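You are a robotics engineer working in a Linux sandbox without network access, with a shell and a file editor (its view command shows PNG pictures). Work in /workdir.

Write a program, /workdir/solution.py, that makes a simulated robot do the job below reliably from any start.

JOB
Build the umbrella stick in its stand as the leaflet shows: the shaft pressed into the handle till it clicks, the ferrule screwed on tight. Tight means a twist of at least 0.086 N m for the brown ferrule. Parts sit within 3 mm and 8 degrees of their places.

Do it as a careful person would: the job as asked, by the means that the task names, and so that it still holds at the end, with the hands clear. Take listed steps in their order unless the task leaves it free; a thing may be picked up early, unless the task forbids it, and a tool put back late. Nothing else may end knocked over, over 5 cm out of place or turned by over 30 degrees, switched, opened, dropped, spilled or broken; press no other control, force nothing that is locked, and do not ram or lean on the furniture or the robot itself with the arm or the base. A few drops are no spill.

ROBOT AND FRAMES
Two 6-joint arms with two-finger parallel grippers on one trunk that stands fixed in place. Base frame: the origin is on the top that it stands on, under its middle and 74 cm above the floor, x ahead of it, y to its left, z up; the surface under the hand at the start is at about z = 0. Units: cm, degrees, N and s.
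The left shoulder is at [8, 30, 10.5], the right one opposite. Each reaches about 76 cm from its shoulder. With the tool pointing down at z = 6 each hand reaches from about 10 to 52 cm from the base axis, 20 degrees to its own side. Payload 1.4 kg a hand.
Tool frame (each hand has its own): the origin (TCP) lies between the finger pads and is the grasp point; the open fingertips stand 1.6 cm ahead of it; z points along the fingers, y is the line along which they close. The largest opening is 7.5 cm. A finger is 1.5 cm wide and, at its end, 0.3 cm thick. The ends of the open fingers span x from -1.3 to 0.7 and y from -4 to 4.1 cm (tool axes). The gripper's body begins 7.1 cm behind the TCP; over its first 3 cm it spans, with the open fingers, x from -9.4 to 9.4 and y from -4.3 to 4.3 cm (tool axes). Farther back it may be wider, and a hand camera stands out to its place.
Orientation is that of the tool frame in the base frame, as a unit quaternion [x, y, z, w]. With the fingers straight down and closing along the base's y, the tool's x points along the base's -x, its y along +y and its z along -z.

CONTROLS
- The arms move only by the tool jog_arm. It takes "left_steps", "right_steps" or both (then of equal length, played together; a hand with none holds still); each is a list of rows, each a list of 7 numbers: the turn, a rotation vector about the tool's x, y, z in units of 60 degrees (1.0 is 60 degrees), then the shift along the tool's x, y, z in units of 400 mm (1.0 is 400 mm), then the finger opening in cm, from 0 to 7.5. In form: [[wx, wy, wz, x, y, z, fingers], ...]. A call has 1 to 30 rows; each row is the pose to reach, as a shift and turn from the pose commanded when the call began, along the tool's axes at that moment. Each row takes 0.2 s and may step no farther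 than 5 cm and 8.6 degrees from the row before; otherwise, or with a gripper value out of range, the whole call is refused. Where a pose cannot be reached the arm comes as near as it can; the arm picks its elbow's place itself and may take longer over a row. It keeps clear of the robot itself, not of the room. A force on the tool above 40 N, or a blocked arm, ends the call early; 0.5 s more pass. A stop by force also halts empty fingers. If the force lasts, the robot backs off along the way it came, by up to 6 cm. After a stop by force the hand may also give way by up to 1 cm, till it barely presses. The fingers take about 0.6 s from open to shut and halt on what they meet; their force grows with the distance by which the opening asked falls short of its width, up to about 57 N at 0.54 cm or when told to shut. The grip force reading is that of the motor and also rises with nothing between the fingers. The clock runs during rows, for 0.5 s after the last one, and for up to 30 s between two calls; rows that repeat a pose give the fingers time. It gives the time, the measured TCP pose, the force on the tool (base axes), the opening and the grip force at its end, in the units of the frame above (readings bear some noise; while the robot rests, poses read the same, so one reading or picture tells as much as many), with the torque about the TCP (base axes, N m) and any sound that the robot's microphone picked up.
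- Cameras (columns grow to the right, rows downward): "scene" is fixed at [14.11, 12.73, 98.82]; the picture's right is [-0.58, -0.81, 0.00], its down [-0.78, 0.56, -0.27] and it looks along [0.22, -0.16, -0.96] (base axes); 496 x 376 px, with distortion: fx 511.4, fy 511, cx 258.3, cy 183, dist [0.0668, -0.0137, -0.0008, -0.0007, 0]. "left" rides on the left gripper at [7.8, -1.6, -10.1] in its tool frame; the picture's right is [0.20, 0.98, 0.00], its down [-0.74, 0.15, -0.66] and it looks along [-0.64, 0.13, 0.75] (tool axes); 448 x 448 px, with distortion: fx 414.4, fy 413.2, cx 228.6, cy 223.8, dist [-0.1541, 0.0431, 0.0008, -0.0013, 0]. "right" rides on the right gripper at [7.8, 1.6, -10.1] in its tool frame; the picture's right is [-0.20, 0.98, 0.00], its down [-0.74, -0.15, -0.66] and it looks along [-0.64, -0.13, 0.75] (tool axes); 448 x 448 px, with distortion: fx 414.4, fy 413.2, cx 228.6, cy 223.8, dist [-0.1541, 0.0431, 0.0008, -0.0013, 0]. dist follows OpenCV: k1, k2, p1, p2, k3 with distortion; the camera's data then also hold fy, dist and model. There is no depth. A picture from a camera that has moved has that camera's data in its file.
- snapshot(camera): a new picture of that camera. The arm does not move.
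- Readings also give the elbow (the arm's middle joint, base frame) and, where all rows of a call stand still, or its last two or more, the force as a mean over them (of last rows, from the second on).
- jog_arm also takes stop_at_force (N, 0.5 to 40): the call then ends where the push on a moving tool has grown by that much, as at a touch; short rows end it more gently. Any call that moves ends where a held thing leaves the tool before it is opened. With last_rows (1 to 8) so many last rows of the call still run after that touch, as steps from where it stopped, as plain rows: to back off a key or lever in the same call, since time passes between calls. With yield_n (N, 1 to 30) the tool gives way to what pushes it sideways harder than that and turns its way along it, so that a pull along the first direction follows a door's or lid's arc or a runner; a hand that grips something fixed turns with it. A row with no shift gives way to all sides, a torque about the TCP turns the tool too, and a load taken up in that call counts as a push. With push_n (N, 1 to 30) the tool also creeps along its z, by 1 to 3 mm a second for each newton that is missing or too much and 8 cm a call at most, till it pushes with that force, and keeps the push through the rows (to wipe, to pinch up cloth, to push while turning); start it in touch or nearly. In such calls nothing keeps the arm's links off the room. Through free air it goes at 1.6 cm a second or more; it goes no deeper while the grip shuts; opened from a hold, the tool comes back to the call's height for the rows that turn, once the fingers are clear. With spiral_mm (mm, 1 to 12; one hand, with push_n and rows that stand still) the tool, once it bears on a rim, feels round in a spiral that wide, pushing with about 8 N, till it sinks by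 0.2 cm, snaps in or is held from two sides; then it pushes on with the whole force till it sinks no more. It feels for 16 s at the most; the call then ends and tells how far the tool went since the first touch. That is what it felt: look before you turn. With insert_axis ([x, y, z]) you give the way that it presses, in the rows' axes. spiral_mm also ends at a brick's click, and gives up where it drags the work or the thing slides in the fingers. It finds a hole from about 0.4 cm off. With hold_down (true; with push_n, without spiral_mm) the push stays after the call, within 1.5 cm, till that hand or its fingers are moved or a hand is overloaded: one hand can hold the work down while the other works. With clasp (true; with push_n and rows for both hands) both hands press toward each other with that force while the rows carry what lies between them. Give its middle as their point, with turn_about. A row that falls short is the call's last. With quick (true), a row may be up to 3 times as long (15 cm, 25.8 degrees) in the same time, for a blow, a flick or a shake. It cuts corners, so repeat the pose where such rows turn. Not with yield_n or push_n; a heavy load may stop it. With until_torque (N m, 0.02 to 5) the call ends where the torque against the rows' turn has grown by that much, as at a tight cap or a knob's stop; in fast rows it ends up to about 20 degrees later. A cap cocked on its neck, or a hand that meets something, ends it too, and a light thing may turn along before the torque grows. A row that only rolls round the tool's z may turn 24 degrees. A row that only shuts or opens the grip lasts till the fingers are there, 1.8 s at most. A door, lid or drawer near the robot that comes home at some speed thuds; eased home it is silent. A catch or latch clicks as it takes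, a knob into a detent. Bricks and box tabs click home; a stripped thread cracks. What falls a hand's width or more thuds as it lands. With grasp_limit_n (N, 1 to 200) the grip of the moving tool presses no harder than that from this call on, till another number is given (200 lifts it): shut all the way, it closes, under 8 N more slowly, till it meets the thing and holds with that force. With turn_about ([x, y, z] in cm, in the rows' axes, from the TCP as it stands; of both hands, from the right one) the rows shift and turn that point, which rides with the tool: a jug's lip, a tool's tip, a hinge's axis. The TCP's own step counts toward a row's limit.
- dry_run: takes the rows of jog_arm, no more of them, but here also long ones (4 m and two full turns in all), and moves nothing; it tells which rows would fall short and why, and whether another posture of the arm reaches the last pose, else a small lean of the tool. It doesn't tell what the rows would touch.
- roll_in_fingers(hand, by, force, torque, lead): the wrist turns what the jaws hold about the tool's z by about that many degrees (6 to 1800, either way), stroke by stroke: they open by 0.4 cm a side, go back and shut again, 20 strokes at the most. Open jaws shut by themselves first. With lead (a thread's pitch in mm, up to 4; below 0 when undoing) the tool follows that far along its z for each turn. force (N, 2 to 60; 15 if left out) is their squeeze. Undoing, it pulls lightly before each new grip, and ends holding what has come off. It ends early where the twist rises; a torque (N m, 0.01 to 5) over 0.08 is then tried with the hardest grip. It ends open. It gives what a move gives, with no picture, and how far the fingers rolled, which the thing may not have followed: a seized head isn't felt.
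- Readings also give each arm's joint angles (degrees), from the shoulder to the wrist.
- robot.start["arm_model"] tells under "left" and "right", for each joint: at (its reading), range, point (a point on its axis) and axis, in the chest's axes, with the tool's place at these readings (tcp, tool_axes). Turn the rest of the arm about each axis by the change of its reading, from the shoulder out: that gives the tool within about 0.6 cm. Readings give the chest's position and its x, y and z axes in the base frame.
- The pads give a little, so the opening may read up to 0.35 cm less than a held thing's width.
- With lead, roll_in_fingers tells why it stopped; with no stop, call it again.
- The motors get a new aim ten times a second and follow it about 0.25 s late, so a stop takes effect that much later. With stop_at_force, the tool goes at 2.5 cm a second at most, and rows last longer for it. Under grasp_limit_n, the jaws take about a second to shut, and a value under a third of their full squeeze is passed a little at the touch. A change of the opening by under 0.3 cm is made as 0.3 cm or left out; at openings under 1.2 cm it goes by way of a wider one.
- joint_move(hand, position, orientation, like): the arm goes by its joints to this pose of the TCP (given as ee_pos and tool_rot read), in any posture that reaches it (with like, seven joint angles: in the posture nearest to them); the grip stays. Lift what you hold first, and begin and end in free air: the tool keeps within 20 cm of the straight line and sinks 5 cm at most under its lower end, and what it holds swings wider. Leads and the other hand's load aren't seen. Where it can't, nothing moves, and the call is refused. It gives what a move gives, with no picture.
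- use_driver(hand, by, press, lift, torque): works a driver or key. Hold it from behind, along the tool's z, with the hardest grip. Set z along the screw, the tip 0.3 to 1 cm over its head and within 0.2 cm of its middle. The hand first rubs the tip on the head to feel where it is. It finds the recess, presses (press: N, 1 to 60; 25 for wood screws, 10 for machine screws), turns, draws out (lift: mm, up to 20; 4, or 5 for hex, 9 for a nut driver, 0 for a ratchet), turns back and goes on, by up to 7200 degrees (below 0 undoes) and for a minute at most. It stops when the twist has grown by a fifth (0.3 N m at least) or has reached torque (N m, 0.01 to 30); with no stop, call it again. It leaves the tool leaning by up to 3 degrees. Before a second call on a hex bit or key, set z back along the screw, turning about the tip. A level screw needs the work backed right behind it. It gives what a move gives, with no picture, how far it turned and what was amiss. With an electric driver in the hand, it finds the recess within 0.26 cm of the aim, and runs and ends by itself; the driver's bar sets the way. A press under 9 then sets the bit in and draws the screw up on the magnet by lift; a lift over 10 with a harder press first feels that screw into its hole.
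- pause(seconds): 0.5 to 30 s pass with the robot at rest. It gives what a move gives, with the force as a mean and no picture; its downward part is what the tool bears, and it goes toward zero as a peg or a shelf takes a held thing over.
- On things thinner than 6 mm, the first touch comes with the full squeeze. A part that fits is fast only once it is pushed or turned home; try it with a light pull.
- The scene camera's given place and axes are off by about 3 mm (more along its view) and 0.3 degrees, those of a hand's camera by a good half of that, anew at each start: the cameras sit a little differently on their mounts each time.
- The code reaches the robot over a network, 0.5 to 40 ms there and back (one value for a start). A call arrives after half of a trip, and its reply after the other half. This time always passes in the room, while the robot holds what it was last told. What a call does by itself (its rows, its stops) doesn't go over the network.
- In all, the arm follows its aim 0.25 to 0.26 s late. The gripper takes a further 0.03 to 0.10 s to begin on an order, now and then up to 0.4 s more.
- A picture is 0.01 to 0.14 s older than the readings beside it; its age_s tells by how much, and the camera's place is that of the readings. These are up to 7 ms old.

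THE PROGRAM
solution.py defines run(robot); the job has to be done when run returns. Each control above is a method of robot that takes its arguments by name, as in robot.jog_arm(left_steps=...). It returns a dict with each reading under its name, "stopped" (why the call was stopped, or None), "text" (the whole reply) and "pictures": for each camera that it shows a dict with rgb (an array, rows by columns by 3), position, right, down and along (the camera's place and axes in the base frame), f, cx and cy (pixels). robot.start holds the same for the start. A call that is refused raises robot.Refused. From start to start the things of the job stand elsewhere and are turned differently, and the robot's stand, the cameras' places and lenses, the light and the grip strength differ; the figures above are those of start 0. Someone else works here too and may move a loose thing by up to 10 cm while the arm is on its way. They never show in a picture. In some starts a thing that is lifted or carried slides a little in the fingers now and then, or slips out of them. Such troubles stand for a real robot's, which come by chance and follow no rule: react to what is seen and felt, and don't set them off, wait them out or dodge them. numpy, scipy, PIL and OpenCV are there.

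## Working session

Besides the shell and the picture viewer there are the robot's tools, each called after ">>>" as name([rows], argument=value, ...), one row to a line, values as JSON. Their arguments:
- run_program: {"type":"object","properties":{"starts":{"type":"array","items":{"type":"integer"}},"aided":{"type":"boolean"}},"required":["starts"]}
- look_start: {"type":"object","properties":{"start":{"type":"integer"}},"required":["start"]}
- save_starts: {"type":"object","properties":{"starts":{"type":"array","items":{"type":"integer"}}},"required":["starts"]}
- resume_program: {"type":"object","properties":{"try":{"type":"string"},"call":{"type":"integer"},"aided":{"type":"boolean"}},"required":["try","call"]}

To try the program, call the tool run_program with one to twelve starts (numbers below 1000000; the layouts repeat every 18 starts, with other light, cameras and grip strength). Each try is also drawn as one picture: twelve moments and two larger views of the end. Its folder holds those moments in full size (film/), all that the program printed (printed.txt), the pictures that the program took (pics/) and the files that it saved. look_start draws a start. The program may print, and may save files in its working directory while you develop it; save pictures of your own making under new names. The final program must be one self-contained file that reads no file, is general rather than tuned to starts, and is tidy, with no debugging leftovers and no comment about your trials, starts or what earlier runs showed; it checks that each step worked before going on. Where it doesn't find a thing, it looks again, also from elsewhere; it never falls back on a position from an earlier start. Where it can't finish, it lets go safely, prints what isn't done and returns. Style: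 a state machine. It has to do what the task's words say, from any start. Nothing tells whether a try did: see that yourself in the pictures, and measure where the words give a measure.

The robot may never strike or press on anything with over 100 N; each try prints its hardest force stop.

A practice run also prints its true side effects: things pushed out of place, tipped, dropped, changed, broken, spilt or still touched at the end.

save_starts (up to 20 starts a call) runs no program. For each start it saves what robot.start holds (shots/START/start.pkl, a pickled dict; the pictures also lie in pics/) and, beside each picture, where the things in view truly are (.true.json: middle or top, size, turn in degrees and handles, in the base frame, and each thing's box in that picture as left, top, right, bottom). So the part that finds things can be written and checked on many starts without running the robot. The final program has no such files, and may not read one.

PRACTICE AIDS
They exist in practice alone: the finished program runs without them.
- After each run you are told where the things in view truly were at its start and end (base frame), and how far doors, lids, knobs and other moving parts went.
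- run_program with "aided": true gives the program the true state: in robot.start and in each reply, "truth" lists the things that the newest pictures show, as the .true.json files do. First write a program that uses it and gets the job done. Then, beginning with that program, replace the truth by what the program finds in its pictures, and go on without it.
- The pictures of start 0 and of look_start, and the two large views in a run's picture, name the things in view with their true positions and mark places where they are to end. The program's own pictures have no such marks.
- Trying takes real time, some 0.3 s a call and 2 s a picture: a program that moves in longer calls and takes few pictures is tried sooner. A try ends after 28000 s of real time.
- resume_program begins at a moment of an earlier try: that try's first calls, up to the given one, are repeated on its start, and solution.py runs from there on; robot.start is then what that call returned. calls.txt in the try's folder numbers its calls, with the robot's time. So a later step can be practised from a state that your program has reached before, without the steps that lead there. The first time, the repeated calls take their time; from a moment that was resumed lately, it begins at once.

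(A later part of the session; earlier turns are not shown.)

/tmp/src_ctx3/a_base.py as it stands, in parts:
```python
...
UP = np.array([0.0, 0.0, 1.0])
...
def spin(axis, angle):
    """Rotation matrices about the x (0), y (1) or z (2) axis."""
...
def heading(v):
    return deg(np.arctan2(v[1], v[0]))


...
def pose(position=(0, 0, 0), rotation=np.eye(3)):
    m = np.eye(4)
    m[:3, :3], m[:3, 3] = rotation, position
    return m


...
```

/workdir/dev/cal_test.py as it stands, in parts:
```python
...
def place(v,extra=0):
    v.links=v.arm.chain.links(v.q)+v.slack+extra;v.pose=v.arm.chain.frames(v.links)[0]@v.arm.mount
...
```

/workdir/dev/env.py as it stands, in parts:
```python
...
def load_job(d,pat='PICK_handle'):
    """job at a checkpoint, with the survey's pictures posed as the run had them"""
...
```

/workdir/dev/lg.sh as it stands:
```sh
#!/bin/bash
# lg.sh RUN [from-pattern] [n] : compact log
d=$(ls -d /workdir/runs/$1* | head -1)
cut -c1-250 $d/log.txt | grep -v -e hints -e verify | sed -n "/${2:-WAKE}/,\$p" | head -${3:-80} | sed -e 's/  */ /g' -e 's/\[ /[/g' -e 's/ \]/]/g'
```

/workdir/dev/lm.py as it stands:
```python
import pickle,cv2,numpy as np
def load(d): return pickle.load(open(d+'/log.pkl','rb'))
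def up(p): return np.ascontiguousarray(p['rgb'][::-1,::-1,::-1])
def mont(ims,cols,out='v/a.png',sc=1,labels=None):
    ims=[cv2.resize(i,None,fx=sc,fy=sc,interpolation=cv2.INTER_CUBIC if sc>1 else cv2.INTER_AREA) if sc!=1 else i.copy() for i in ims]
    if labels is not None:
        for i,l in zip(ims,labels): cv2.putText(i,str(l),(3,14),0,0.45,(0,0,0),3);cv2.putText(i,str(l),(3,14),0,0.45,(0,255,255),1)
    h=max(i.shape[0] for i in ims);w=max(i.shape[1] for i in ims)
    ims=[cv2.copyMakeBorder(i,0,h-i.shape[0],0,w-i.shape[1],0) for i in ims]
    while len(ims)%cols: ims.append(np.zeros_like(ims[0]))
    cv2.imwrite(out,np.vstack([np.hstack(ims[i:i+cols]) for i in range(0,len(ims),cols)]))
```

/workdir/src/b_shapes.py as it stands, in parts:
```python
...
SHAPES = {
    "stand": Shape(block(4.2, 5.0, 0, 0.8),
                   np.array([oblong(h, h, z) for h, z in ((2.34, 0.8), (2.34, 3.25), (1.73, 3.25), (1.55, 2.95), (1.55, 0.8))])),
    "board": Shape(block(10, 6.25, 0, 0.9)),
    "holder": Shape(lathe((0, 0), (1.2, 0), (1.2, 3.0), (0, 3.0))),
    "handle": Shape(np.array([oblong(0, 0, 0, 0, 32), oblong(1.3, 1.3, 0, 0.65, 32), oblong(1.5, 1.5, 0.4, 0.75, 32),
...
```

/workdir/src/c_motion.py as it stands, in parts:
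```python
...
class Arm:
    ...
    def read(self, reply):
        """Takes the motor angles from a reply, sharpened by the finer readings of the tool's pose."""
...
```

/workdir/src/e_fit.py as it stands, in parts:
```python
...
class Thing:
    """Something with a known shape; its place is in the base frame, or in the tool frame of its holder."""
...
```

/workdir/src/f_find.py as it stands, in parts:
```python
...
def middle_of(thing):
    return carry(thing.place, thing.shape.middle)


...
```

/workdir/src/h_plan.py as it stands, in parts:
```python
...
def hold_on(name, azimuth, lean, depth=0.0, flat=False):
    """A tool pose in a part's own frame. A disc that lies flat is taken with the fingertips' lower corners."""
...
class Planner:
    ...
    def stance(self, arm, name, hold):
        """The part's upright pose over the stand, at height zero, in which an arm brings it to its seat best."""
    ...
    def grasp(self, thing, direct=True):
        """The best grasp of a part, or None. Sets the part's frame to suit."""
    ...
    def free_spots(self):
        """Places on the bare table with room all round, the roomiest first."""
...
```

```bash
cd /workdir; dev/lg.sh 016_start5 "== NEXT" 220 | cut -c1-200
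```

```text
[83 193s] == NEXT None
[83 193s] == PICK handle
[83 193s] grasp left True lean 38 world 38 az 41 open 4.7 [42.15 32.96 -0.12]
[86 201s] glance 0 0.64 [-0.06 0.19 0.16] [0. -0. 2.46] <42.8 33.5 2.8 t0 y-49>
[88 203s] glance 1 0.56 [-0. 0.01 0.01] [0. -0. -0.28] <42.8 33.5 2.8 t0 y-49>
[93 211s] gripped 2.92 25.0
[95 215s] lifted 2 2.92 0.51 <42.6 33.6 7.4 t0 y-47>
[95 215s] == SEAT handle
[99 225s] measure 3 0.43/0.43/0.65 held [-0.14 -0. -0.41] 0.4 target [0.04 -0.04 -0.04] [-0.3 -0.1] [0.4 0.7 0.6 0.8] rel [-0.27 -0.01 5.82] tilt 0.8 <34.8 4.5 8.3 t0 y-91>
[102 228s] measure 4 0.42/0.42/0.67 held [-0.02 -0.01 -0.02] -0.8 target [0.04 0. -0.01] [-0.5 -0.2] [0.5 0.8 0.7 0.8] rel [-0.12 0.04 3.96] tilt 0.6 <34.9 4.6 6.4 t1 y-92>
[102 228s] settle 0 2.4
[105 229s] measure 5 0.41/0.41/1.00 held [-0.04 -0. 0.01] -0.4 target [-0. -0.04 0.01] [-0.5 -0.2] [0.6 0.8 0.6 0.8] rel [0.08 -0.07 3.57] tilt 1.0 <35.1 4.4 6.0 t1 y-93>
[106 232s] sank 1.17 dq [-0. 1.32 0.03 -0.1 -0.09 -0.] [-2.1 2.4 2.]
[108 232s] measure 6 0.41/0.41/0.74 held [0.06 0.02 0.03] 1.4 target [0. 0.03 -0.03] [-0.5 -0.3] [0.5 0.8 0.3 0.8] rel [-0.04 0.05 2.74] tilt 2.1 <35.0 4.5 5.2 t1 y-93>
[108 232s] enter 0 depth 0.51 beside 0.06
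[109 235s] lowered 1.14 for 0.90 [-0.02 0.06]
[110 236s] REPLY None ['left hand out of reach, approached as far as the arm can: row 3 (row 3: the arm would meet the other arm; short by 0.4 cm and 0.0 degrees)']
[111 237s] TROUBLE a move ended early: out of reach 
[111 237s] == RECOVER handle
[113 241s] == CHECK handle
[115 241s] on stand [0.6 0.21 0.15 0.15] 7 <35.0 4.5 3.6 t0 y-92> <35.0 4.5 3.6 t0 y-92>
[115 241s] == NEXT handle
[115 241s] == PICK shaft
[115 241s] grasp right True lean 57 world 57 az 60 open 2.5 [36.13 20.63 0.9]
[119 253s] glance 8 0.49 [-0.14 0.12 -0.29] [-0. 0. -1.24] <37.0 21.2 9.7 t0 y-95>
[121 255s] glance 9 0.49 [-0.5 0.35 -0.1] [-0. -0. -0.01] <37.0 21.2 9.7 t0 y-95>
[121 255s] TROUBLE it is no longer where it was 
[121 255s] == RECOVER shaft
[123 259s] == FIND shaft
[125 265s] holder [0.3 0.12 0.12 0.11]
[129 272s] holder [36.13 20.83 0.9] 2 0.24 [-0.07 -0.13 0.] [0.07 -0.4 0.]
[129 272s] == PICK shaft
[129 272s] grasp right True lean 57 world 57 az 60 open 2.5 [36.2 20.43 0.9]
[133 286s] glance 10 0.49 [-0.31 0.22 -0.33] [-0. -0. -0.05] <36.9 21.2 9.7 t0 y-95>
[135 288s] glance 11 0.41 [-0.02 -0.03 0.18] [-0. -0. -1.76] <36.9 21.2 9.7 t0 y-95>
[140 295s] gripped 0.68 50.7
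[142 298s] lifted 12 0.68 0.55 <36.9 21.2 13.2 t1 y-97>
[142 298s] == INSERT shaft
[146 306s] measure 13 0.66/0.66/0.32 held [-0.33 0.01 0.14] -1.1 target [0.08 -0.03 0.01] [-0.1 -0.1] [0.9 0. 0.8 0.5] rel [-0.01 0.37 8.41] tilt 0.4 <35.2 4.9 17.1 t1 y-104>
[149 308s] measure 14 0.63/0.63/0.44 held [-0.09 -0.02 0.19] -1.2 target [0.02 0.22 -0.02] [-0.1 -0.1] [0.9 0.8 0.7 0.5] rel [0.01 0.14 6.83] tilt 1.0 <35.2 4.7 15.5 t1 y-104>
[149 308s] settle 0 1.7
[154 311s] measure 15 0.65/0.65/1.00 held [-0.07 -0.01 -0.02] 0.0 target [0.03 0.06 0.02] [-0.2 -0.1] [0.8 0.9 0.7 0.5] rel [-0.03 -0.04 6.75] tilt 0.6 <35.2 4.6 15.4 t2 y-104>
[154 311s] settle 0 1.1
[159 314s] measure 16 0.67/0.67/1.00 held [0.07 -0. 0.03] -0.1 target [0.01 -0.02 0.02] [-0.2 -0.1] [0.8 0.7 0.7 0.5] rel [-0.01 0.04 6.75] tilt 0.8 <35.2 4.7 15.4 t1 y-104>
[160 316s] sank 1.2 dq [-0.01 1.93 0.11 -0.09 -0.09 0.03] [-2.4 -1.8 0.6]
[162 316s] measure 17 0.68/0.68/0.43 held [-0.14 -0.02 0.11] -0.3 target [-0.01 -0.02 -0.05] [-0.9 -0.4] [0.8 0.8 0.7 0.5] rel [0.03 0.04 5.35] tilt 1.6 <35.3 4.8 14.0 t3 y-104>
[162 316s] enter 0 depth 1.05 beside 0.05
[163 319s] lowered 4.00 for 3.93 [0.06 0.07]
[164 320s] == PRESS shaft
[173 342s] settle 5 1.9
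[176 346s] press 6.0 0.1 [0.1 1.3 4.7]
[177 347s] press 9.6 0.15 [0.6 1.4 9.1]
[178 348s] press 13.2 0.21 [-4.1 -4.6 7.1]
[179 349s] press 16.8 0.36 [0.3 -0.7 13.8]
[180 350s] REPLY None ['heard: snap']
[180 350s] press 20.4 0.47 [-0.3 1.3 19.9]
[186 366s] == CHECK shaft
[188 366s] on stand [0.51 0.33 0.32 0.32] 18 <35.0 4.5 12.6 t0 y-107> <35.0 4.5 3.6 t0 y-91>
[188 366s] == NEXT shaft
[188 366s] == PICK cup
[188 366s] grasp right True lean 38 world 38 az 131 open 5.5 [8.88 -3.87 -0.14]
[192 378s] glance 19 0.65 [-0.01 -0. 0.01] [-0. -0. 0.32] <10.0 -4.1 0.9 t0 y-59>
[194 380s] glance 20 0.7 [-0.03 0. 0.04] [-0. -0. 0.06] <10.0 -4.1 0.9 t0 y-59>
[199 388s] gripped 3.71 10.7
[201 392s] lifted 21 3.71 0.51 <9.9 -4.2 5.9 t0 y-58>
[201 392s] == THREAD cup
[205 402s] measure 22 0.49/0.49/0.64 held [0.02 -0.03 0.04] 1.0 target [-0.24 0.21 -0.02] [0. 0.2] [0.8 0.7 0.9 0.7] rel [0.07 -0.1 23.59] tilt 0.7 <35.1 4.4 24.5 t0 y-140>
[208 406s] measure 23 0.55/0.55/0.71 held [-0.02 0.02 0.03] -0.0 target [0.13 -0.06 0.11] [-0.1 0.2] [0.8 0.9 0.9 0.8] rel [-0.13 0.06 21.46] tilt 0.9 <34.9 4.6 22.4 t1 y-140>
[208 406s] settle 0 1.6
[211 407s] measure 24 0.58/0.58/1.00 held [-0. -0.01 0.] -0.1 target [0.1 -0.06 -0.03] [-0.1 0.2] [0.9 0.8 0.9 0.8] rel [-0.12 0.01 21.65] tilt 0.5 <34.9 4.5 22.6 t0 y-140>
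[212 409s] sank 1.17 dq [-0.04 1.48 0.2 -0.1 -0.11 0.03] [-1.2 -2.5 -2.2]
[214 409s] measure 25 0.55/0.55/0.70 held [0.02 -0. -0.03] 0.1 target [-0.01 0.04 -0.01] [-0.2 0.5] [0.9 0.8 0.9 0.7] rel [0.05 0.14 20.52] tilt 2.0 <35.1 4.8 21.5 t2 y-140>
[214 409s] enter 0 depth 0.81 beside 0.14
[215 414s] lowered 18.48 for 18.71 [0.06 0.05]
[216 416s] lowered 17.61 for 17.90 [-0.01 -0.03]
[218 416s] measure 26 0.56/0.56/0.54 held [-0.01 0.01 0.01] -0.2 target [-0.02 0.03 -0.07] [0.1 0.5] [0.8 0.8 0.9 0.7] rel [0.02 -0.05 17.67] tilt 0.2 <35.1 4.5 18.5 t0 y-140>
[218 416s] settle 0 1.2
[224 421s] measure 27 0.55/0.55/1.00 held [-0.01 -0. 0.02] -0.1 target [0.08 0.01 -0.06] [0. 0.5] [0.8 0.8 0.8 0.7] rel [-0.11 -0.03 17.7] tilt 0.2 <34.9 4.5 18.6 t0 y-140>
[224 421s] settle 0 1.0
[228 423s] measure 28 0.57/0.57/1.00 held [0. 0. -0.] -0.0 target [0.04 -0.03 -0.02] [0.1 0.5] [0.8 0.7 0.8 0.6] rel [-0.11 -0.03 17.71] tilt 0.2 <34.9 4.5 18.6 t0 y-140>
[229 425s] sank 1.26 dq [-0.04 1.71 0.13 -0.08 -0.1 0.01] [-2.2 -2.6 -1.9]
[231 425s] measure 29 0.51/0.51/0.61 held [0.01 0. -0.01] 0.1 target [-0.03 0.03 0.05] [-0.1 0.6] [0.8 0.8 0.8 0.7] rel [0.03 0.05 16.39] tilt 2.0 <35.1 4.7 17.3 t2 y-140>
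[231 425s] enter 0 depth 0.91 beside 0.06
[232 429s] lowered 14.37 for 14.64 [0.06 -0.03]
[233 432s] lowered 12.30 for 12.57 [0.04 -0.04]
[234 435s] lowered 10.90 for 10.93 [0.13 0.05]
[236 440s] == CHECK cup
[238 440s] on stand [0.82 0.39 0.13 0.04 0. 0. 0. 0. 0. 0. 0. 0. 0. 0. 0. 0. 0.] 30 <35.0 4.5 7.3 t0 y-141> <35.0 4.5 3.6 t0 y-91>
[238 440s] == NEXT cup
[238 440s] == PICK spring
[238 440s] grasp left True lean 32 world 32 az 82 open 2.9 [23.69 32.56 -0.35]
[242 453s] glance 31 0.67 [-0.24 0.13 0.16] [-0. -0. -1.61] <24.2 32.9 1.3 t0 y67>
[244 455s] glance 32 0.64 [0.01 0.02 0.03] [0. 0. 0.21] <24.2 32.9 1.3 t0 y67>
[250 463s] gripped 1.16 19.1
[252 467s] lifted 33 1.16 0.47 <24.2 32.9 6.4 t1 y68>
[252 467s] == THREAD spring
[256 478s] measure 34 0.48/0.48/0.58 held [0.21 0.02 -0.16] -0.1 target [-0.16 -0. -0.01] [-0.2 0.2] [0.4 0.8 0.4 0.9] rel [-0.08 0.29 23.77] tilt 0.4 <35.0 4.8 25.2 t1 y-55>
[259 482s] measure 35 0.45/0.45/0.59 held [-0.11 0.08 -0.04] 0.0 target [0.06 0. 0.08] [-0.4 0.2] [0.2 0.7 0.6 0.8] rel [0.2 0.04 21.62] tilt 0.8 <35.2 4.5 23.0 t0 y-55>
[259 482s] settle 0 3.0
[263 484s] measure 36 0.50/0.50/1.00 held [-0.07 -0.09 -0.05] -0.0 target [0.02 -0.06 0.03] [-0.6 0.1] [0.3 0.8 0.6 0.8] rel [-0.15 0.06 21.74] tilt 1.0 <34.9 4.6 23.0 t1 y-56>
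[264 487s] sank 1.26 dq [-0.04 2.08 0.01 -0.06 -0.01 -0.02] [-1.7 0.7 -1.6]
[266 487s] measure 37 0.45/0.45/0.64 held [0.03 -0.02 -0.08] 0.0 target [0.03 0. 0.05] [-0.4 0.] [0.2 0.7 0.5 0.9] rel [0.06 -0.15 20.44] tilt 2.8 <35.2 4.3 21.8 t3 y-56>
[266 487s] enter 0 depth 0.89 beside 0.16
[267 493s] lowered 18.43 for 18.69 [-0.04 -0.04]
[268 495s] lowered 17.63 for 17.90 [-0.03 -0.02]
[270 495s] measure 38 0.43/0.43/0.56 held [-0.1 0.08 -0.09] -0.0 target [-0.06 0.04 -0.06] [-0.7 0.] [0.2 0.5 0.3 0.8] rel [0.11 -0.04 17.82] tilt 0.9 <35.1 4.4 18.9 t1 y-56>
[270 495s] settle 0 4.2
[276 499s] measure 39 0.45/0.45/1.00 held [0.18 -0.03 0.15] -0.1 target [-0.01 0.09 0.12] [-0.5 0.2] [0.3 0.8 0.4 0.9] rel [-0.14 0.01 17.4] tilt 0.9 <34.9 4.5 18.9 t0 y-56>
[276 499s] settle 0 2.2
[281 503s] measure 40 0.43/0.43/1.00 held [-0.17 0.04 -0.15] -0.0 target [0.06 -0.04 -0.12] [-0.6 0.1] [0.3 0.6 0.5 0.9] rel [-0.04 0.08 17.96] tilt 0.3 <34.9 4.5 19.1 t0 y-57>
[281 503s] settle 0 1.1
[288 508s] measure 41 0.44/0.44/1.00 held [-0.03 -0.01 0.05] -0.0 target [0. -0.04 -0.] [-0.6 0.1] [0.2 0.5 0.5 0.9] rel [-0.06 0.07 17.82] tilt 0.4 <34.9 4.6 19.0 t0 y-57>
[289 510s] sank 1.37 dq [-0.02 2.27 -0.01 -0.04 -0.03 -0.01] [-2.3 1.3 -1.4]
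[291 510s] measure 42 0.48/0.48/0.56 held [0.05 -0.03 -0.03] -0.0 target [0.04 -0.04 -0.03] [-0.3 -0.1] [0.3 0.7 0.5 0.8] rel [0.04 -0.02 16.45] tilt 2.2 <35.2 4.4 17.6 t2 y-57>
[291 510s] enter 0 depth 0.85 beside 0.05
[292 515s] lowered 14.33 for 14.63 [0.09 0.11]
[293 518s] lowered 12.32 for 12.53 [0.07 0.14]
[294 521s] lowered 10.71 for 10.52 [0.08 -0.06]
[295 523s] lowered 10.60 for 9.93 [0.06 -0.04]
[297 523s] measure 43 0.41/0.41/0.21 held [-0.05 -0.03 0.09] -0.0 target [-0.02 -0.11 -0.1] [-1. -1.5] [0.3 0.8 0. 0.] rel [0.12 -0.01 10.65] tilt 2.1 <35.2 4.4 11.8 t1 y-57>
[299 528s] lowered 10.55 for 9.93 [0.11 -0.12]
[301 528s] measure 44 0.38/0.38/0.21 held [0.02 -0. -0.03] 0.0 target [0.02 -0.03 -0.09] [-0.3 -0.3] [0.4 0.8 0. 0.] rel [0.06 -0.07 10.65] tilt 1.1 <35.1 4.4 11.8 t1 y-57>
[303 532s] lowered 10.57 for 9.93 [0.12 -0.16]
[305 532s] measure 45 0.38/0.38/0.23 held [0.17 0. 0.08] -0.0 target [0.05 -0.08 -0.07] [-0.2 -0.2] [0.2 0.8 0. 0.] rel [-0. -0. 10.48] tilt 1.2 <35.2 4.4 11.8 t1 y-57>
[308 538s] == CHECK spring
[310 538s] on stand [0.52 0.26 0.26 0.13 0.23 0.16 0.14 0.15 0.13 0.13 0.16 0.14 0.15 0.11 0.1 0.08 0.09] 46 <35.1 4.5 8.0 t0 y-59> <35.0 4.5 3.6 t0 y-91>
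[310 538s] == NEXT spring
[310 538s] == PICK runner
[310 538s] grasp right True lean 38 world 38 az 59 open 4.0 [26.16 0.28 -0.31]
[314 547s] glance 47 0.7 [-0.13 0.29 0.23] [-0. 0. 0.71] <27.2 0.6 2.2 t0 y7>
[316 549s] glance 48 0.7 [-0. 0.02 0.03] [0. -0. -0.33] <27.2 0.6 2.2 t0 y7>
[319 554s] gripped 2.18 9.4
[321 558s] lifted 49 2.18 0.71 <27.2 0.6 7.0 t0 y6>
[321 558s] == THREAD runner
[325 567s] measure 50 0.79/0.79/0.65 held [-0.08 -0.03 0.13] 0.0 target [0. 0.15 -0.04] [0.2 0.] [0.8 0.7 0.9 0.8] rel [0.05 0.03 23.75] tilt 0.6 <35.1 4.5 26.0 t0 y-2>
[328 571s] measure 51 0.80/0.80/0.68 held [-0. -0. 0.01] -0.1 target [0.05 -0.02 0.1] [0.2 0.1] [0.8 0.7 0.9 0.8] rel [0.12 0.08 21.45] tilt 0.2 <35.2 4.6 23.7 t1 y-2>
[328 571s] settle 0 1.9
[336 579s] settle 8 2.0
[338 579s] measure 52 0.81/0.81/1.00 held [-0. 0. -0.] -0.1 target [0.13 -0.1 -0.09] [0.2 0.1] [0.8 0.6 0.9 0.7] rel [-0.18 0.11 21.99] tilt 0.4 <34.9 4.6 24.2 t0 y-1>
[338 579s] settle 0 2.5
[342 581s] measure 53 0.82/0.82/1.00 held [0. -0. 0.] 0.1 target [0.02 0. -0.03] [0. 0.1] [0.8 0.7 0.9 0.7] rel [-0.12 -0.12 21.69] tilt 0.5 <34.9 4.4 23.9 t1 y-2>
[343 583s] sank 1.21 dq [-0.1 1.86 0.12 -0.13 -0.09 -0.01] [-3.2 -2.9 -4.1]
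[345 583s] measure 54 0.84/0.84/0.65 held [0.01 0. -0.01] 0.0 target [-0. 0.03 0.04] [-0. 0.4] [0.8 0.7 0.9 0.8] rel [0.13 0.11 20.26] tilt 2.1 <35.2 4.7 22.5 t2 y-2>
[345 583s] enter 0 depth 1.07 beside 0.17
[346 589s] lowered 18.19 for 18.51 [0.12 -0.]
[348 589s] measure 55 0.83/0.83/0.60 held [-0. 0. 0.] 0.0 target [0.06 -0.03 0.08] [-0.1 0.3] [0.8 0.7 0.9 0.7] rel [0.06 0.03 18.12] tilt 0.4 <35.1 4.5 20.4 t0 y-2>
[348 589s] settle 0 4.3
[351 590s] measure 56 0.83/0.83/1.00 held [-0. -0. -0.] -0.1 target [-0.04 0.04 -0.03] [-0.2 0.2] [0.9 0.7 0.9 0.7] rel [-0.01 -0.08 17.78] tilt 0.6 <35.0 4.4 20.0 t1 y-2>
[352 592s] sank 1.33 dq [-0.05 1.6 0.14 -0.06 -0.12 0.01] [-1.2 -1. -0.4]
[354 592s] measure 57 0.80/0.80/0.63 held [0. 0. -0.01] 0.2 target [0.02 -0.04 -0.14] [-0.3 -0.] [0.8 0.7 0.9 0.7] rel [0.09 0.07 16.72] tilt 2.7 <35.2 4.6 18.8 t2 y-2>
[354 592s] enter 0 depth 0.58 beside 0.11
[355 598s] lowered 14.43 for 14.78 [0.07 0.03]
[356 601s] lowered 12.43 for 12.63 [0.04 0.09]
[357 604s] lowered 10.38 for 10.63 [0.08 -0.]
[359 608s] == CHECK runner
[361 608s] on stand [0.74 0.31 0.2 0.14 0.1 0.08 0.05 0.05 0.05 0.06 0.06 0.04 0.05 0.04] 58 <35.1 4.5 11.5 t0 y-2> <35.0 4.5 3.6 t0 y-91>
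[361 608s] == NEXT runner
[361 608s] == PICK sleeve
[361 608s] grasp left True lean 38 world 38 az -69 open 3.1 [18.87 -2.82 -0.02]
[365 618s] glance 59 0.78 [0.06 -0.01 0.06] [-0. -0. 0.43] <20.1 -2.8 1.1 t0 y55>
[367 621s] glance 60 0.81 [-0. 0.02 -0.03] [-0. -0. 0.32] <20.1 -2.8 1.1 t0 y55>
[370 626s] gripped 1.26 13.2
[372 630s] lifted 61 1.26 0.61 <20.1 -2.7 5.9 t0 y55>
[372 630s] == THREAD sleeve
[376 638s] measure 62 0.32/0.32/0.72 held [-0.12 0.03 0.13] 0.4 target [0.17 0.17 -0.08] [0.2 0.5] [0.8 0.5 0.8 0.8] rel [-0.06 -0.45 23.68] tilt 0.6 <35.4 4.4 24.7 t0 y80>
[379 642s] measure 63 0.34/0.34/0.74 held [-0.06 0.01 0.08] -0.1 target [0.27 0.18 -0.03] [0.7 1.2] [0.9 0.4 0.8 0.8] rel [-0.17 -0.42 21.79] tilt 0.9 <35.3 4.5 22.8 t0 y79>
[379 642s] settle 0 5.5
[385 646s] measure 64 0.33/0.33/1.00 held [0.01 -0. -0.01] 0.1 target [-0.01 -0.02 -0.02] [0.8 1.3] [0.9 0.4 0.8 0.8] rel [-0.04 0.06 21.67] tilt 0.9 <35.5 5.0 22.7 t1 y81>
[386 648s] sank 1.19 dq [0.06 1.1 -0.3 -1.01 0.01 -0.03] [-2.4 1.8 2.]
[388 648s] measure 65 0.33/0.33/0.65 held [0.03 -0.01 -0.03] 0.2 target [0.4 -0.38 -0.06] [1.8 0.2] [0.8 0.4 0.8 0.8] rel [0.03 0.06 21.44] tilt 0.5 <36.1 4.6 22.4 t1 y81>
[388 648s] enter 0 depth -0.11 beside 0.06
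[391 651s] measure 66 0.34/0.34/0.74 held [-0.02 0.01 0.04] 0.2 target [0.05 0.09 -0.] [1.1 1.6] [0.8 0.4 0.8 0.8] rel [0.1 -0.22 21.81] tilt 0.7 <35.7 4.8 22.8 t1 y81>
[391 651s] settle 0 4.5
[397 655s] measure 67 0.33/0.33/1.00 held [0. -0. -0.02] -0.0 target [0.02 0.03 -0.] [1.3 1.7] [0.8 0.3 0.8 0.8] rel [-0.16 0.03 21.69] tilt 1.0 <35.4 5.1 22.7 t1 y81>
[398 657s] sank 1.21 dq [0.09 1.12 -0.2 -1.34 0.02 -0.] [-2.4 1.3 1.4]
[400 657s] measure 68 0.32/0.32/0.64 held [0.02 -0. -0.02] 0.3 target [0.51 -0.47 -0.1] [2.4 0.5] [0.8 0.4 0.8 0.8] rel [-0.08 0.02 21.46] tilt 1.2 <36.1 4.5 22.4 t1 y81>
[400 657s] enter 1 depth -0.13 beside 0.08
[403 659s] measure 69 0.34/0.34/0.73 held [-0.01 0. 0.02] 0.1 target [-0.06 -0.05 0.03] [1.3 1.7] [0.8 0.5 0.8 0.8] rel [0.02 -0.04 21.75] tilt 0.5 <35.6 5.0 22.7 t2 y81>
[403 659s] settle 0 1.5
[409 663s] measure 70 0.32/0.32/1.00 held [0. -0. -0.02] -0.3 target [-0.05 -0.07 -0.07] [1.2 1.7] [0.8 0.3 0.8 0.8] rel [-0.11 0.04 21.72] tilt 0.6 <35.5 5.1 22.7 t2 y81>
[410 665s] sank 1.24 dq [-0.04 1.23 -0.31 -1.14 -0.01 0.01] [-2.3 2. 0.5]
[412 665s] measure 71 0.31/0.31/0.64 held [0.02 -0.01 -0.02] -0.0 target [0.4 -0.49 -0.04] [1.9 0.2] [0.8 0.4 0.8 0.8] rel [0.06 0.11 21.42] tilt 1.4 <36.1 4.6 22.4 t2 y81>
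[412 665s] enter 2 depth -0.09 beside 0.12
[415 667s] measure 72 0.33/0.33/0.74 held [-0.01 0.01 0.03] 0.4 target [0.03 0.05 0.04] [1.3 1.7] [0.8 0.4 0.8 0.8] rel [0.07 -0.13 21.7] tilt 0.3 <35.6 4.9 22.7 t2 y81>
[415 667s] settle 0 3.2
[421 672s] measure 73 0.33/0.33/1.00 held [-0.01 -0. 0.01] -0.2 target [0.02 -0. -0.01] [1.3 1.8] [0.8 0.4 0.8 0.8] rel [-0.1 0.09 21.81] tilt 0.5 <35.5 5.2 22.8 t2 y81>
[422 674s] sank 1.33 dq [0.02 1.13 -0. -1.26 0. 0.02] [-2.5 2. 0.7]
[424 674s] measure 74 0.34/0.34/0.66 held [0. 0. 0.] -0.0 target [0.36 -0.47 -0.05] [2. 0.4] [0.7 0.4 0.8 0.8] rel [0.09 0.14 21.43] tilt 1.5 <36.1 4.7 22.4 t2 y81>
[424 674s] enter 3 depth -0.10 beside 0.16
[427 676s] measure 75 0.33/0.33/0.74 held [-0.01 -0. 0.01] -0.1 target [-0. 0.03 -0.03] [1.4 1.9] [0.8 0.4 0.9 0.8] rel [0.05 -0.09 21.85] tilt 0.4 <35.6 4.9 22.8 t2 y81>
[427 676s] settle 0 4.1
[430 677s] measure 76 0.31/0.31/1.00 held [0.01 -0.01 -0.03] -0.1 target [-0.03 0.01 -0.06] [1.5 1.9] [0.8 0.4 0.9 0.8] rel [-0.19 0.01 21.77] tilt 0.8 <35.4 5.1 22.7 t2 y81>
[431 679s] sank 1.29 dq [-0.04 1.29 -0.29 -1.29 0. -0.02] [-2.6 1.2 0.7]
[433 679s] measure 77 0.31/0.31/0.63 held [-0.01 -0. 0.01] -0.2 target [0.53 -0.52 -0.] [2.4 0.4] [0.8 0.4 0.8 0.8] rel [-0.04 0.03 21.45] tilt 1.5 <36.1 4.5 22.4 t2 y81>
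[433 679s] enter 4 depth -0.12 beside 0.05
[436 681s] measure 78 0.33/0.33/0.73 held [-0. 0. 0.01] 0.3 target [0.14 0.06 0.07] [1.6 2.1] [0.9 0.3 0.9 0.8] rel [-0.11 -0.24 21.69] tilt 0.4 <35.6 4.9 22.6 t2 y81>
[436 681s] settle 0 2.8
[443 686s] measure 79 0.34/0.34/1.00 held [0. -0. -0.01] -0.0 target [-0.02 0. -0.04] [1.8 2.3] [0.8 0.2 0.9 0.8] rel [0.07 0.03 21.74] tilt 0.5 <35.8 5.2 22.7 t3 y82>
[444 688s] sank 1.26 dq [0.09 2.16 0.03 -0.06 0.11 -0.] [-1.2 1.2 -1.7]
[446 688s] measure 80 0.36/0.36/0.76 held [0.03 0.01 -0.03] -0.0 target [0.06 0.09 -0.02] [1.9 2.3] [0.8 0.2 0.8 0.8] rel [0.34 -0.2 20.45] tilt 2.4 <36.1 4.9 21.3 t3 y82>
[446 688s] enter 5 depth 0.88 beside 0.40
[447 694s] lowered 20.31 for 18.64 [0.86 -0.74]
[449 694s] measure 81 0.35/0.35/0.66 held [-0.03 0.01 0.05] 0.4 target [0.69 -0.33 -0.15] [3.3 1.6] [0.8 0.3 0.8 0.8] rel [0.22 -0.46 20.44] tilt 5.4 <36.5 4.4 21.3 t6 y82>
[451 700s] lowered 20.29 for 18.69 [0.81 -0.77]
[453 700s] measure 82 0.38/0.38/0.65 held [-0.08 0.03 0.16] 1.0 target [0.68 -0.64 0.21] [2.9 0.9] [0.6 0.2 0.4 0.8] rel [0.27 -0.22 20.03] tilt 4.7 <36.3 4.3 21.3 t6 y81>
[455 707s] lowered 19.41 for 18.65 [0.4 -0.36]
[457 707s] measure 83 0.37/0.37/0.00 held [0.09 -0.05 -0.2] -1.1 target [0.11 -0.19 -0.12] [2.3 1.7] [0.9 0.3 0.8 0.8] rel [0.1 -0.07 19.62] tilt 3.9 <35.8 4.8 20.4 t6 y81>
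[460 711s] measure 84 0.36/0.36/0.00 held [0.03 -0.01 -0.04] 0.0 target [-0.05 -0.11 -0.11] [1.9 1.7] [0.8 0.3 0.9 0.8] rel [-0.04 0.09 19.92] tilt 0.9 <35.5 5.0 20.7 t4 y81>
[460 711s] settle 0 12.4
[468 719s] measure 85 0.27/0.35/1.00 held [0.08 -0.04 -0.12] -0.4 target [-0.03 -0.26 0.08] [2.2 1.] [0.7 0.3 0.7 0.8] rel [-0.15 0.34 17.54] tilt 1.0 <35.5 4.8 18.4 t3 y80>
[468 719s] settle 0 5.8
[474 723s] measure 86 0.26/0.31/1.00 held [0.08 -0.02 -0.21] -1.3 target [0.12 -0.3 0.06] [2.6 0.4] [0.6 0.3 0.5 0.8] rel [-0.3 0.43 17.55] tilt 2.4 <35.6 4.5 18.4 t2 y79>
[474 723s] settle 0 7.4
[480 728s] measure 87 0.27/0.28/1.00 held [0.25 -0.07 -0.27] 0.7 target [0.2 -0.22 -0.1] [2.9 -0.1] [0.3 0.2 0.4 0.8] rel [-0.58 0.42 17.69] tilt 0.4 <35.8 4.0 18.3 t2 y78>
[480 728s] settle 0 8.8
[486 732s] measure 88 0.22/0.26/1.00 held [-0.07 0.02 1.44] -22.8 target [-0.14 0.15 -0.04] [4.1 0.7] [0.4 0.2 0.3 0.9] rel [0.78 -0.76 16.62] tilt 23.4 <36.3 3.6 18.3 t2 y78>
[486 732s] settle 0 12.5
[494 756s] settle 8 2.4
[495 758s] sank 1.24 dq [0.09 2.58 0.06 -0.02 0.03 0.03] [-4.2 3.5 -2.3]
[497 758s] measure 89 0.24/0.27/0.51 held [-0.53 0.12 -0.52] -0.2 target [-0.15 0.15 0.01] [1.8 -0.5] [0.6 0.6 0.4 0.6] rel [0.84 -0.45 16.65] tilt 1.6 <36.4 3.7 17.5 t25 y81>
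```

```bash
cd /workdir; dev/lg.sh 016_start7 "== NEXT" 60 | cut -c1-180; echo; dev/lg.sh 016_start13 "== PICK runner" 50 | cut -c1-180; grep -A8 "hints cup" runs/016_start14/log.txt | cut -c1-330 | head -12;  grep -l "3.37" runs/016*/log.txt
```

```text
[65 149s] == NEXT None
[65 149s] == PICK handle
[65 149s] grasp left False lean -90 world 1 az -106 open 4.7 [35.36 11.79 2.23]
[69 164s] glance 0 0.57 [0.01 -0.12 0.07] [0.27 -1.22 -0.38] <34.9 15.6 2.4 t90 y165>
[71 166s] glance 1 0.55 [-0.01 0.02 -0.01] [0.19 -0.42 -0.19] <34.9 15.6 2.4 t90 y165>
[76 173s] gripped 2.96 22.4
[78 176s] lifted 2 2.96 0.49 <34.8 15.7 7.2 t90 y165>
[78 176s] == SET_ASIDE handle
[78 176s] resting place [23.32 -2.47 1.5] [-0.47 0.88 0.] 0.05627358595394118
[88 201s] == NEXT handle
[88 201s] == PICK handle
[88 201s] grasp left False lean -90 world -0 az -62 open 4.7 [23.42 -2.75 0.94]
[91 207s] glance 3 0.82 [-0.13 -0.06 -0.01] [0.55 -0.6 0.1] <21.6 0.6 1.5 t90 y-149>
[93 209s] glance 4 0.85 [0.15 0.09 0.01] [-0.97 0.98 -0.26] <21.6 0.6 1.5 t90 y-149>
[97 215s] gripped 2.96 22.7
[99 219s] lifted 5 2.96 0.5 <21.7 0.6 6.0 t85 y-150>
[99 219s] == SET_ASIDE handle
[99 219s] resting place [23.32 -2.47 1.5] [-0.47 0.88 0.] -0.1832877375515265
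[108 239s] == NEXT handle
[108 239s] == PICK handle
[108 239s] grasp left False lean -90 world -0 az -62 open 4.7 [23.48 -2.73 0.97]
[111 245s] glance 6 0.78 [0.01 0.07 -0.02] [-0.59 0.52 -0.03] <21.6 0.6 1.5 t90 y-150>
[113 247s] glance 7 0.81 [-0.04 -0.08 0.02] [-1.47 1.72 -0.42] <21.6 0.6 1.5 t90 y-150>
[118 254s] gripped 2.96 21.5
[120 258s] lifted 8 2.96 0.69 <21.7 0.7 6.3 t90 y-150>
[120 258s] == SET_ASIDE handle
[120 258s] resting place [23.32 -2.47 1.5] [-0.47 0.88 0.] 0.1425412273970179
[129 278s] == NEXT handle
[129 278s] == PICK handle
[129 278s] grasp left False lean -90 world -0 az -61 open 4.7 [23.6 -2.63 0.95]
[132 284s] glance 9 0.82 [0. 0.02 -0.01] [-0.29 0.3 0.11] <21.7 0.7 1.5 t90 y-149>
[134 286s] glance 10 0.8 [0.02 -0.01 0.01] [0.33 -0.29 -0.17] <21.7 0.7 1.5 t90 y-149>
[137 291s] gripped 2.96 22.1
[139 294s] lifted 11 2.96 0.75 <21.7 0.6 6.5 t90 y-149>
[139 294s] == SET_ASIDE handle
[139 294s] resting place [23.32 -2.47 1.5] [-0.47 0.88 0.] -0.38912905189674557
[148 314s] == NEXT handle
[148 314s] == PICK handle
[148 314s] grasp left False lean 90 world -1 az -62 open 4.7 [20.67 2.63 1.01]
[151 320s] glance 12 0.78 [0.02 0.04 -0.01] [-0.59 0.23 0.57] <21.4 1.0 1.5 t90 y-149>
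[153 322s] glance 13 0.77 [0.01 -0.02 0.01] [1.08 -1.49 0.07] <21.4 1.0 1.5 t90 y-149>
[157 328s] gripped 2.94 21.2
[159 332s] lifted 14 2.94 0.77 <21.5 1.0 6.2 t90 y-149>
[159 332s] == SET_ASIDE handle
[159 332s] resting place [20.68 2.47 1.5] [0.47 -0.88 -0.] -0.05134862704742119
[168 351s] == NEXT handle
[168 351s] == PICK handle
[168 351s] grasp left False lean -90 world -0 az -63 open 4.7 [23.25 -2.61 0.95]
[171 357s] glance 15 0.81 [0.01 0. 0.] [-0.24 0.31 0.04] <21.5 0.7 1.5 t90 y-150>
[173 359s] glance 16 0.81 [0.01 -0.03 0.02] [0.34 -0.26 0.07] <21.5 0.7 1.5 t90 y-150>
[177 365s] gripped 2.96 22.1
[179 368s] lifted 17 2.96 0.8 <21.4 0.6 6.4 t90 y-150>
[179 368s] == SET_ASIDE handle
[179 368s] resting place [23.32 -2.47 1.5] [-0.47 0.88 0.] -0.18499440625226457
[188 389s] == NEXT handle
[188 389s] == PICK handle
[188 389s] grasp left False lean -90 world -0 az -62 open 4.7 [23.46 -2.66 0.95]
[191 395s] glance 18 0.82 [-0.15 -0.04 -0.03] [-1.42 1.23 -0.38] <21.6 0.7 1.5 t90 y-149>
[193 397s] glance 19 0.81 [0.1 0. 0.03] [-0.32 1.22 0.06] <21.6 0.7 1.5 t90 y-149>
[198 404s] gripped 2.98 21.3

[71 163s] == PICK runner
[71 163s] grasp right False lean -90 world -2 az 20 open 4.0 [25.94 -5.07 0.72]
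[74 168s] glance 0 0.55 [-0.06 0.15 -0.02] [0.07 -0.35 -2.83] <23.6 -5.7 1.0 t83 y107>
[76 170s] glance 1 0.59 [0.01 -0.01 0.01] [-0.06 0.43 -0.57] <23.6 -5.7 1.0 t83 y107>
[81 176s] gripped 2.16 11.6
[83 180s] lifted 2 2.16 0.54 <23.5 -5.9 5.8 t82 y107>
[83 180s] == SET_ASIDE runner
[83 180s] resting place [16.71 2.08 1.13] [-0.32 -0.95 -0.] -0.192979933298247
[92 202s] == NEXT runner
[92 202s] == PICK handle
[92 202s] grasp left True lean 38 world 38 az -34 open 4.7 [30.07 27.46 -0.15]
[97 216s] glance 3 0.71 [0.02 -0.08 0.07] [-0. -0. -0.52] <29.4 27.5 2.8 t0 y146>
[99 219s] glance 4 0.51 [-0.02 -0.02 -0.02] [0. 0. 0.15] <29.4 27.5 2.8 t0 y146>
[104 226s] gripped 2.94 25.8
[106 230s] lifted 5 2.94 0.47 <29.3 27.5 7.6 t0 y146>
[106 230s] == SEAT handle
[111 243s] measure 6 0.47/0.47/0.51 held [-0.11 -0.01 -0.23] -0.6 target [0.05 0.08 -0.06] [-0.4 -0.1] [0.6 0.7 0.6 0.5] rel [-0.17 0.28 5.79] tilt 0.2 <29.8 -0.2 8.4 t0 y90>
[114 245s] measure 7 0.48/0.48/0.50 held [-0.03 0.01 -0.02] -0.8 target [0.02 -0.02 0.03] [-0.5 0.3] [0.5 0.7 0.5 0.5] rel [0.07 0.25 3.93] tilt 0.3 <30.1 -0.2 6.5 t1 y91>
[114 245s] settle 0 3.2
[123 252s] measure 8 0.48/0.48/1.00 held [-0.01 -0.01 0.13] -1.6 target [0.21 0.12 -0.01] [-0.6 0.3] [0.6 0.7 0.3 0.5] rel [-0.16 -0.19 3.4] tilt 2.1 <29.9 -0.5 6.1 t1 y89>
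[123 252s] settle 0 2.1
[126 254s] measure 9 0.52/0.52/1.00 held [-0.08 0.02 -0.09] -2.2 target [-0.22 -0.12 -0.04] [-0.5 0.3] [0.5 0.7 0.4 0.5] rel [0.28 0.11 3.71] tilt 3.4 <30.2 -0.3 6.3 t2 y90>
[126 254s] settle 0 2.2
[131 259s] measure 10 0.49/0.49/1.00 held [0.14 0.02 0.21] 4.4 target [0.09 -0. 0.01] [-0.5 0.4] [0.7 0.7 0.3 0.5] rel [0.01 0.03 3.14] tilt 4.3 <30.0 -0.5 5.9 t5 y90>
[131 259s] settle 0 1.9
[136 264s] measure 11 0.53/0.53/1.00 held [-0.08 -0.02 -0.07] -2.1 target [-0.04 0.01 -0.03] [-0.5 0.3] [0.7 0.7 0.4 0.5] rel [0.09 -0.01 3.67] tilt 1.5 <30.1 -0.3 6.4 t1 y88>
[137 266s] sank 1.27 dq [0.06 1.47 -0.04 -0.09 0.1 -0.05] [-2. 0.6 1.4]
[139 266s] measure 12 0.49/0.49/0.50 held [0.16 -0.02 0.] 2.5 target [-0.02 0.06 0.01] [-0.4 0.2] [0.7 0.7 0.4 0.5] rel [-0.02 0.17 2.67] tilt 2.5 <30.0 -0.3 5.5 t2 y88>
[139 266s] enter 0 depth 0.58 beside 0.18
[140 270s] lowered 0.84 for 0.88 [0.05 -0.07]
[142 274s] == CHECK handle
[144 274s] on stand [0.57 0.21 0.17 0.15] 13 <30.0 -0.5 3.6 t0 y89> <30.0 -0.5 3.6 t0 y89>
[144 274s] == NEXT handle
[144 274s] == PICK shaft
[144 274s] grasp right True lean 57 world 57 az 60 open 2.5 [36.91 17.28 0.9]
[148 288s] glance 14 0.51 [0.01 0.01 -0.21] [-0. -0. -1.84] <36.5 17.5 9.7 t0 y-90>
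[150 290s] glance 15 0.49 [-0.05 0. 0.17] [-0. -0. -1.5] <36.5 17.5 9.7 t0 y-90>
[154 295s] gripped 0.69 50.1
[156 299s] lifted 16 0.69 0.52 <36.3 17.6 13.8 t1 y-90>
[156 299s] == INSERT shaft
[160 307s] measure 17 0.68/0.68/0.28 held [-0.18 0.03 0.13] -1.1 target [0.17 0. -0.07] [-0.1 0.1] [0.7 0. 0.8 0.5] rel [-0.05 0.18 8.86] tilt 1.3 <30.1 -0.5 17.5 t1 y-97>
[163 309s] measure 18 0.57/0.57/0.46 held [0.05 -0.01 0.13] -0.8 target [-0.1 0.15 0.01] [-0.3 0.1] [0.6 0.8 0.7 0.5] rel [-0.03 -0.12 6.62] tilt 0.0 <30.2 -0.4 15.4 t2 y-97>
[163 309s] settle 0 2.2
[167 311s] measure 19 0.65/0.65/1.00 held [0.21 0.01 0.08] 0.1 target [-0.12 -0.02 0.02] [-0.6 0.1] [0.6 0.8 0.7 0.5] rel [0.07 0. 6.58] tilt 0.3 <30.3 -0.3 15.6 t2 y-96>
[168 313s] sank 1.03 dq [0.02 2. -0.03 -0.01 -0.04 0.01] [-0.9 -0.3 0.4]
[170 313s] measure 20 0.63/0.63/0.44 held [-0.16 -0.03 0.09] -0.4 target [0.09 0.03 -0.06] [-0.8 -0.6] [0.7 0.7 0.6 0.5] rel [0.02 -0.03 5.46] tilt 2.2 <30.4 -0.2 14.4 t3 y-96>
[170 313s] enter 0 depth 0.94 beside 0.03
[171 317s] lowered 4.04 for 3.93 [0.11 -0.01]
[172 318s] == PRESS shaft
[181 337s] settle 5 2.3
[58 125s] hints cup [(0.65, array([ 43., -36.])), (0.6, array([ 39., -36.])), (0.56, array([ 28., -25.])), (0.52, array([ 14., -15.]))]
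[63 136s]   verify cup [ 43.27 -36.33   0.9 ] 2 0.47 [ 43.24 -36.11   1.54] [-0.35 -0.32  0.88]
[63 136s]   verify cup [ 38.93 -36.39   0.9 ] 2 0.45 [ 39.02 -36.12   1.7 ] [ 0.2  -0.32  0.93]
[65 140s]   verify cup [ 27.66 -25.26   1.56] 2 0.62 [ 27.45 -25.53   1.41] [0. 0. 1.]
[65 140s] hints ferrule [(0.4, array([15., -7.])), (0.12, array([ 38., -32.])), (0.12, array([ 33., -36.]))]
[69 147s]   verify ferrule [14.86 -7.4   1.9 ] 2 0.66 [14.77 -7.54  2.14] [0. 0. 1.]
[69 147s] hints cap [(0.67, array([ 30., -16.])), (0.26, array([ 55., -37.])), (0.21, array([18.,  3.])), (0.2, array([42., -3.])), (0.17, array([46.,  8.])), (0.14, array([ 57., -34.]))]
[71 151s]   verify cap [ 29.86 -15.64   2.32] 2 0.64 [ 29.91 -15.66   2.47] [-0.  0.  1.]
[71 151s] hints runner [(0.54, array([29.,  9.])), (0.38, array([18.,  3.])), (0.18, array([43.,  2.])), (0.14, array([43.,  4.]))]
--
[347 578s] hints cup [(0.66, array([ 43., -36.])), (0.6, array([ 39., -36.])), (0.59, array([41.,  5.])), (0.52, array([ 14., -15.]))]
[351 585s]   verify cup [ 43.27 -36.33   0.9 ] 2 0.48 [ 43.16 -36.19   1.66] [-0.33 -0.3   0.9 ]
runs/016_start14/log.txt
```

```bash
cd /workdir; cat > /tmp/u1.py <<'E'
exec(open('/workdir/dev/env.py').read())
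job,s,V,X=load_job('016_start7','SET_ASIDE_handle')
rig,b,P=job.rig,job.bench,job.planner
print(rig.left.chain.low,rig.left.chain.high, b.things['stand'].place[:3,3],heading(b.things['stand'].place[:3,0]))
print({k:middle_of(t).round(0) for k,t in b.things.items()})
spots=P.free_spots();print(spots)
job.arm.load.shape=SHAPES['handle']
for name in('handle','runner'):
  for arm in rig.arms:
    print(name,arm.hand,[ (lean,P.stance(arm,name,hold_on(name,0,lean)) is not None) for lean in(38,50,56,60,64,75,90)])
  for spot in spots[:5]:
    row=''
    for yaw in range(0,360,20):
        rot=spin(2,yaw)@spin(1,90);sh=SHAPES[name];rise=-((sh.points-sh.middle)@rot[2]).min()
        t=Thing(name,pose(spot+rise*UP-rot@sh.middle,rot));g=P.grasp(t)
        row+=g.arm.hand[0] if g else '.'
    print(name,spot,row)
E
python3 /tmp/u1.py
```

```text
[-148.  -88.    2.  -88.    2. -118.] [173. 118. 175.  88. 178. 118.] [35.5   3.18  0.  ] -2.67496594827367
{'stand': array([36.,  3.,  2.]), 'board 1': array([ 27., -12.,   0.]), 'board 2': array([35., 21.,  0.]), 'holder': array([42., 22.,  2.]), 'shaft': array([43., 22., 10.]), 'rosette': array([30., 26.,  2.]), 'washer': array([33., -8.,  2.]), 'cup': array([23., -9.,  2.]), 'ferrule': array([41., -8.,  2.]), 'cap': array([ 21., -16.,   2.]), 'runner': array([ 49., -21.,   2.]), 'notch': array([31.,  6.,  1.]), 'sleeve': array([45.,  1.,  1.]), 'spring': array([22.,  8.,  1.])}
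[array([22.,  0.,  0.]), array([18.,  0.,  0.]), array([16.,  4.,  0.]), array([14.,  0.,  0.]), array([14.,  8.,  0.]), array([18., 14.,  0.]), array([48.,  8.,  0.]), array([14., 12.,  0.]), array([ 44., -16.,   0.]), array([16., 18.,  0.]), array([18., 22.,  0.]), array([26., 12.,  0.])]
handle left [(38, True), (50, True), (56, True), (60, True), (64, True), (75, False), (90, False)]
handle right [(38, True), (50, True), (56, True), (60, True), (64, False), (75, False), (90, False)]
handle [22.  0.  0.] ...l...r..l.....r.
handle [18.  0.  0.] .lll...........r.r
handle [16.  4.  0.] .ll............r.r
handle [14.  0.  0.] rll...............
handle [14.  8.  0.] lll.............r.
runner left [(38, True), (50, True), (56, True), (60, True), (64, True), (75, True), (90, True)]
runner right [(38, True), (50, True), (56, True), (60, True), (64, True), (75, True), (90, True)]
runner [22.  0.  0.] ...l...rr.ll....rr
runner [18.  0.  0.] rlll...........r.r
runner [16.  4.  0.] rll............rrr
runner [14.  0.  0.] rlll..............
runner [14.  8.  0.] lll.............rr
```

```bash
cd /workdir; for r in 016_start5 016_start13 016_start14; do grep -c stroke runs/$r/log.txt; done; dev/lg.sh 016_start14 "== PICK ferrule" 50 | cut -c1-200; cat runs/016_start14/printed.txt | tail -20
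```

```text
20
0
0
Cup: it is not on the stand.
Notch: a straight move is out of reach.
Notch: it sits in the fingers so that it cannot be brought to the stand.
Cap: a straight move is out of reach.
Cap: it sits in the fingers so that it cannot be brought to the stand.
Cap: there is no room to put it down.
Cap: there is no room to put it down.
Cap: there is no room to put it down.
Cap: there is no room to put it down.
Cap: there is no room to put it down.
Clearing the hands: there is no room to put it down.
Not done: the cap is not on the stick; the ferrule is not on the stick.
```

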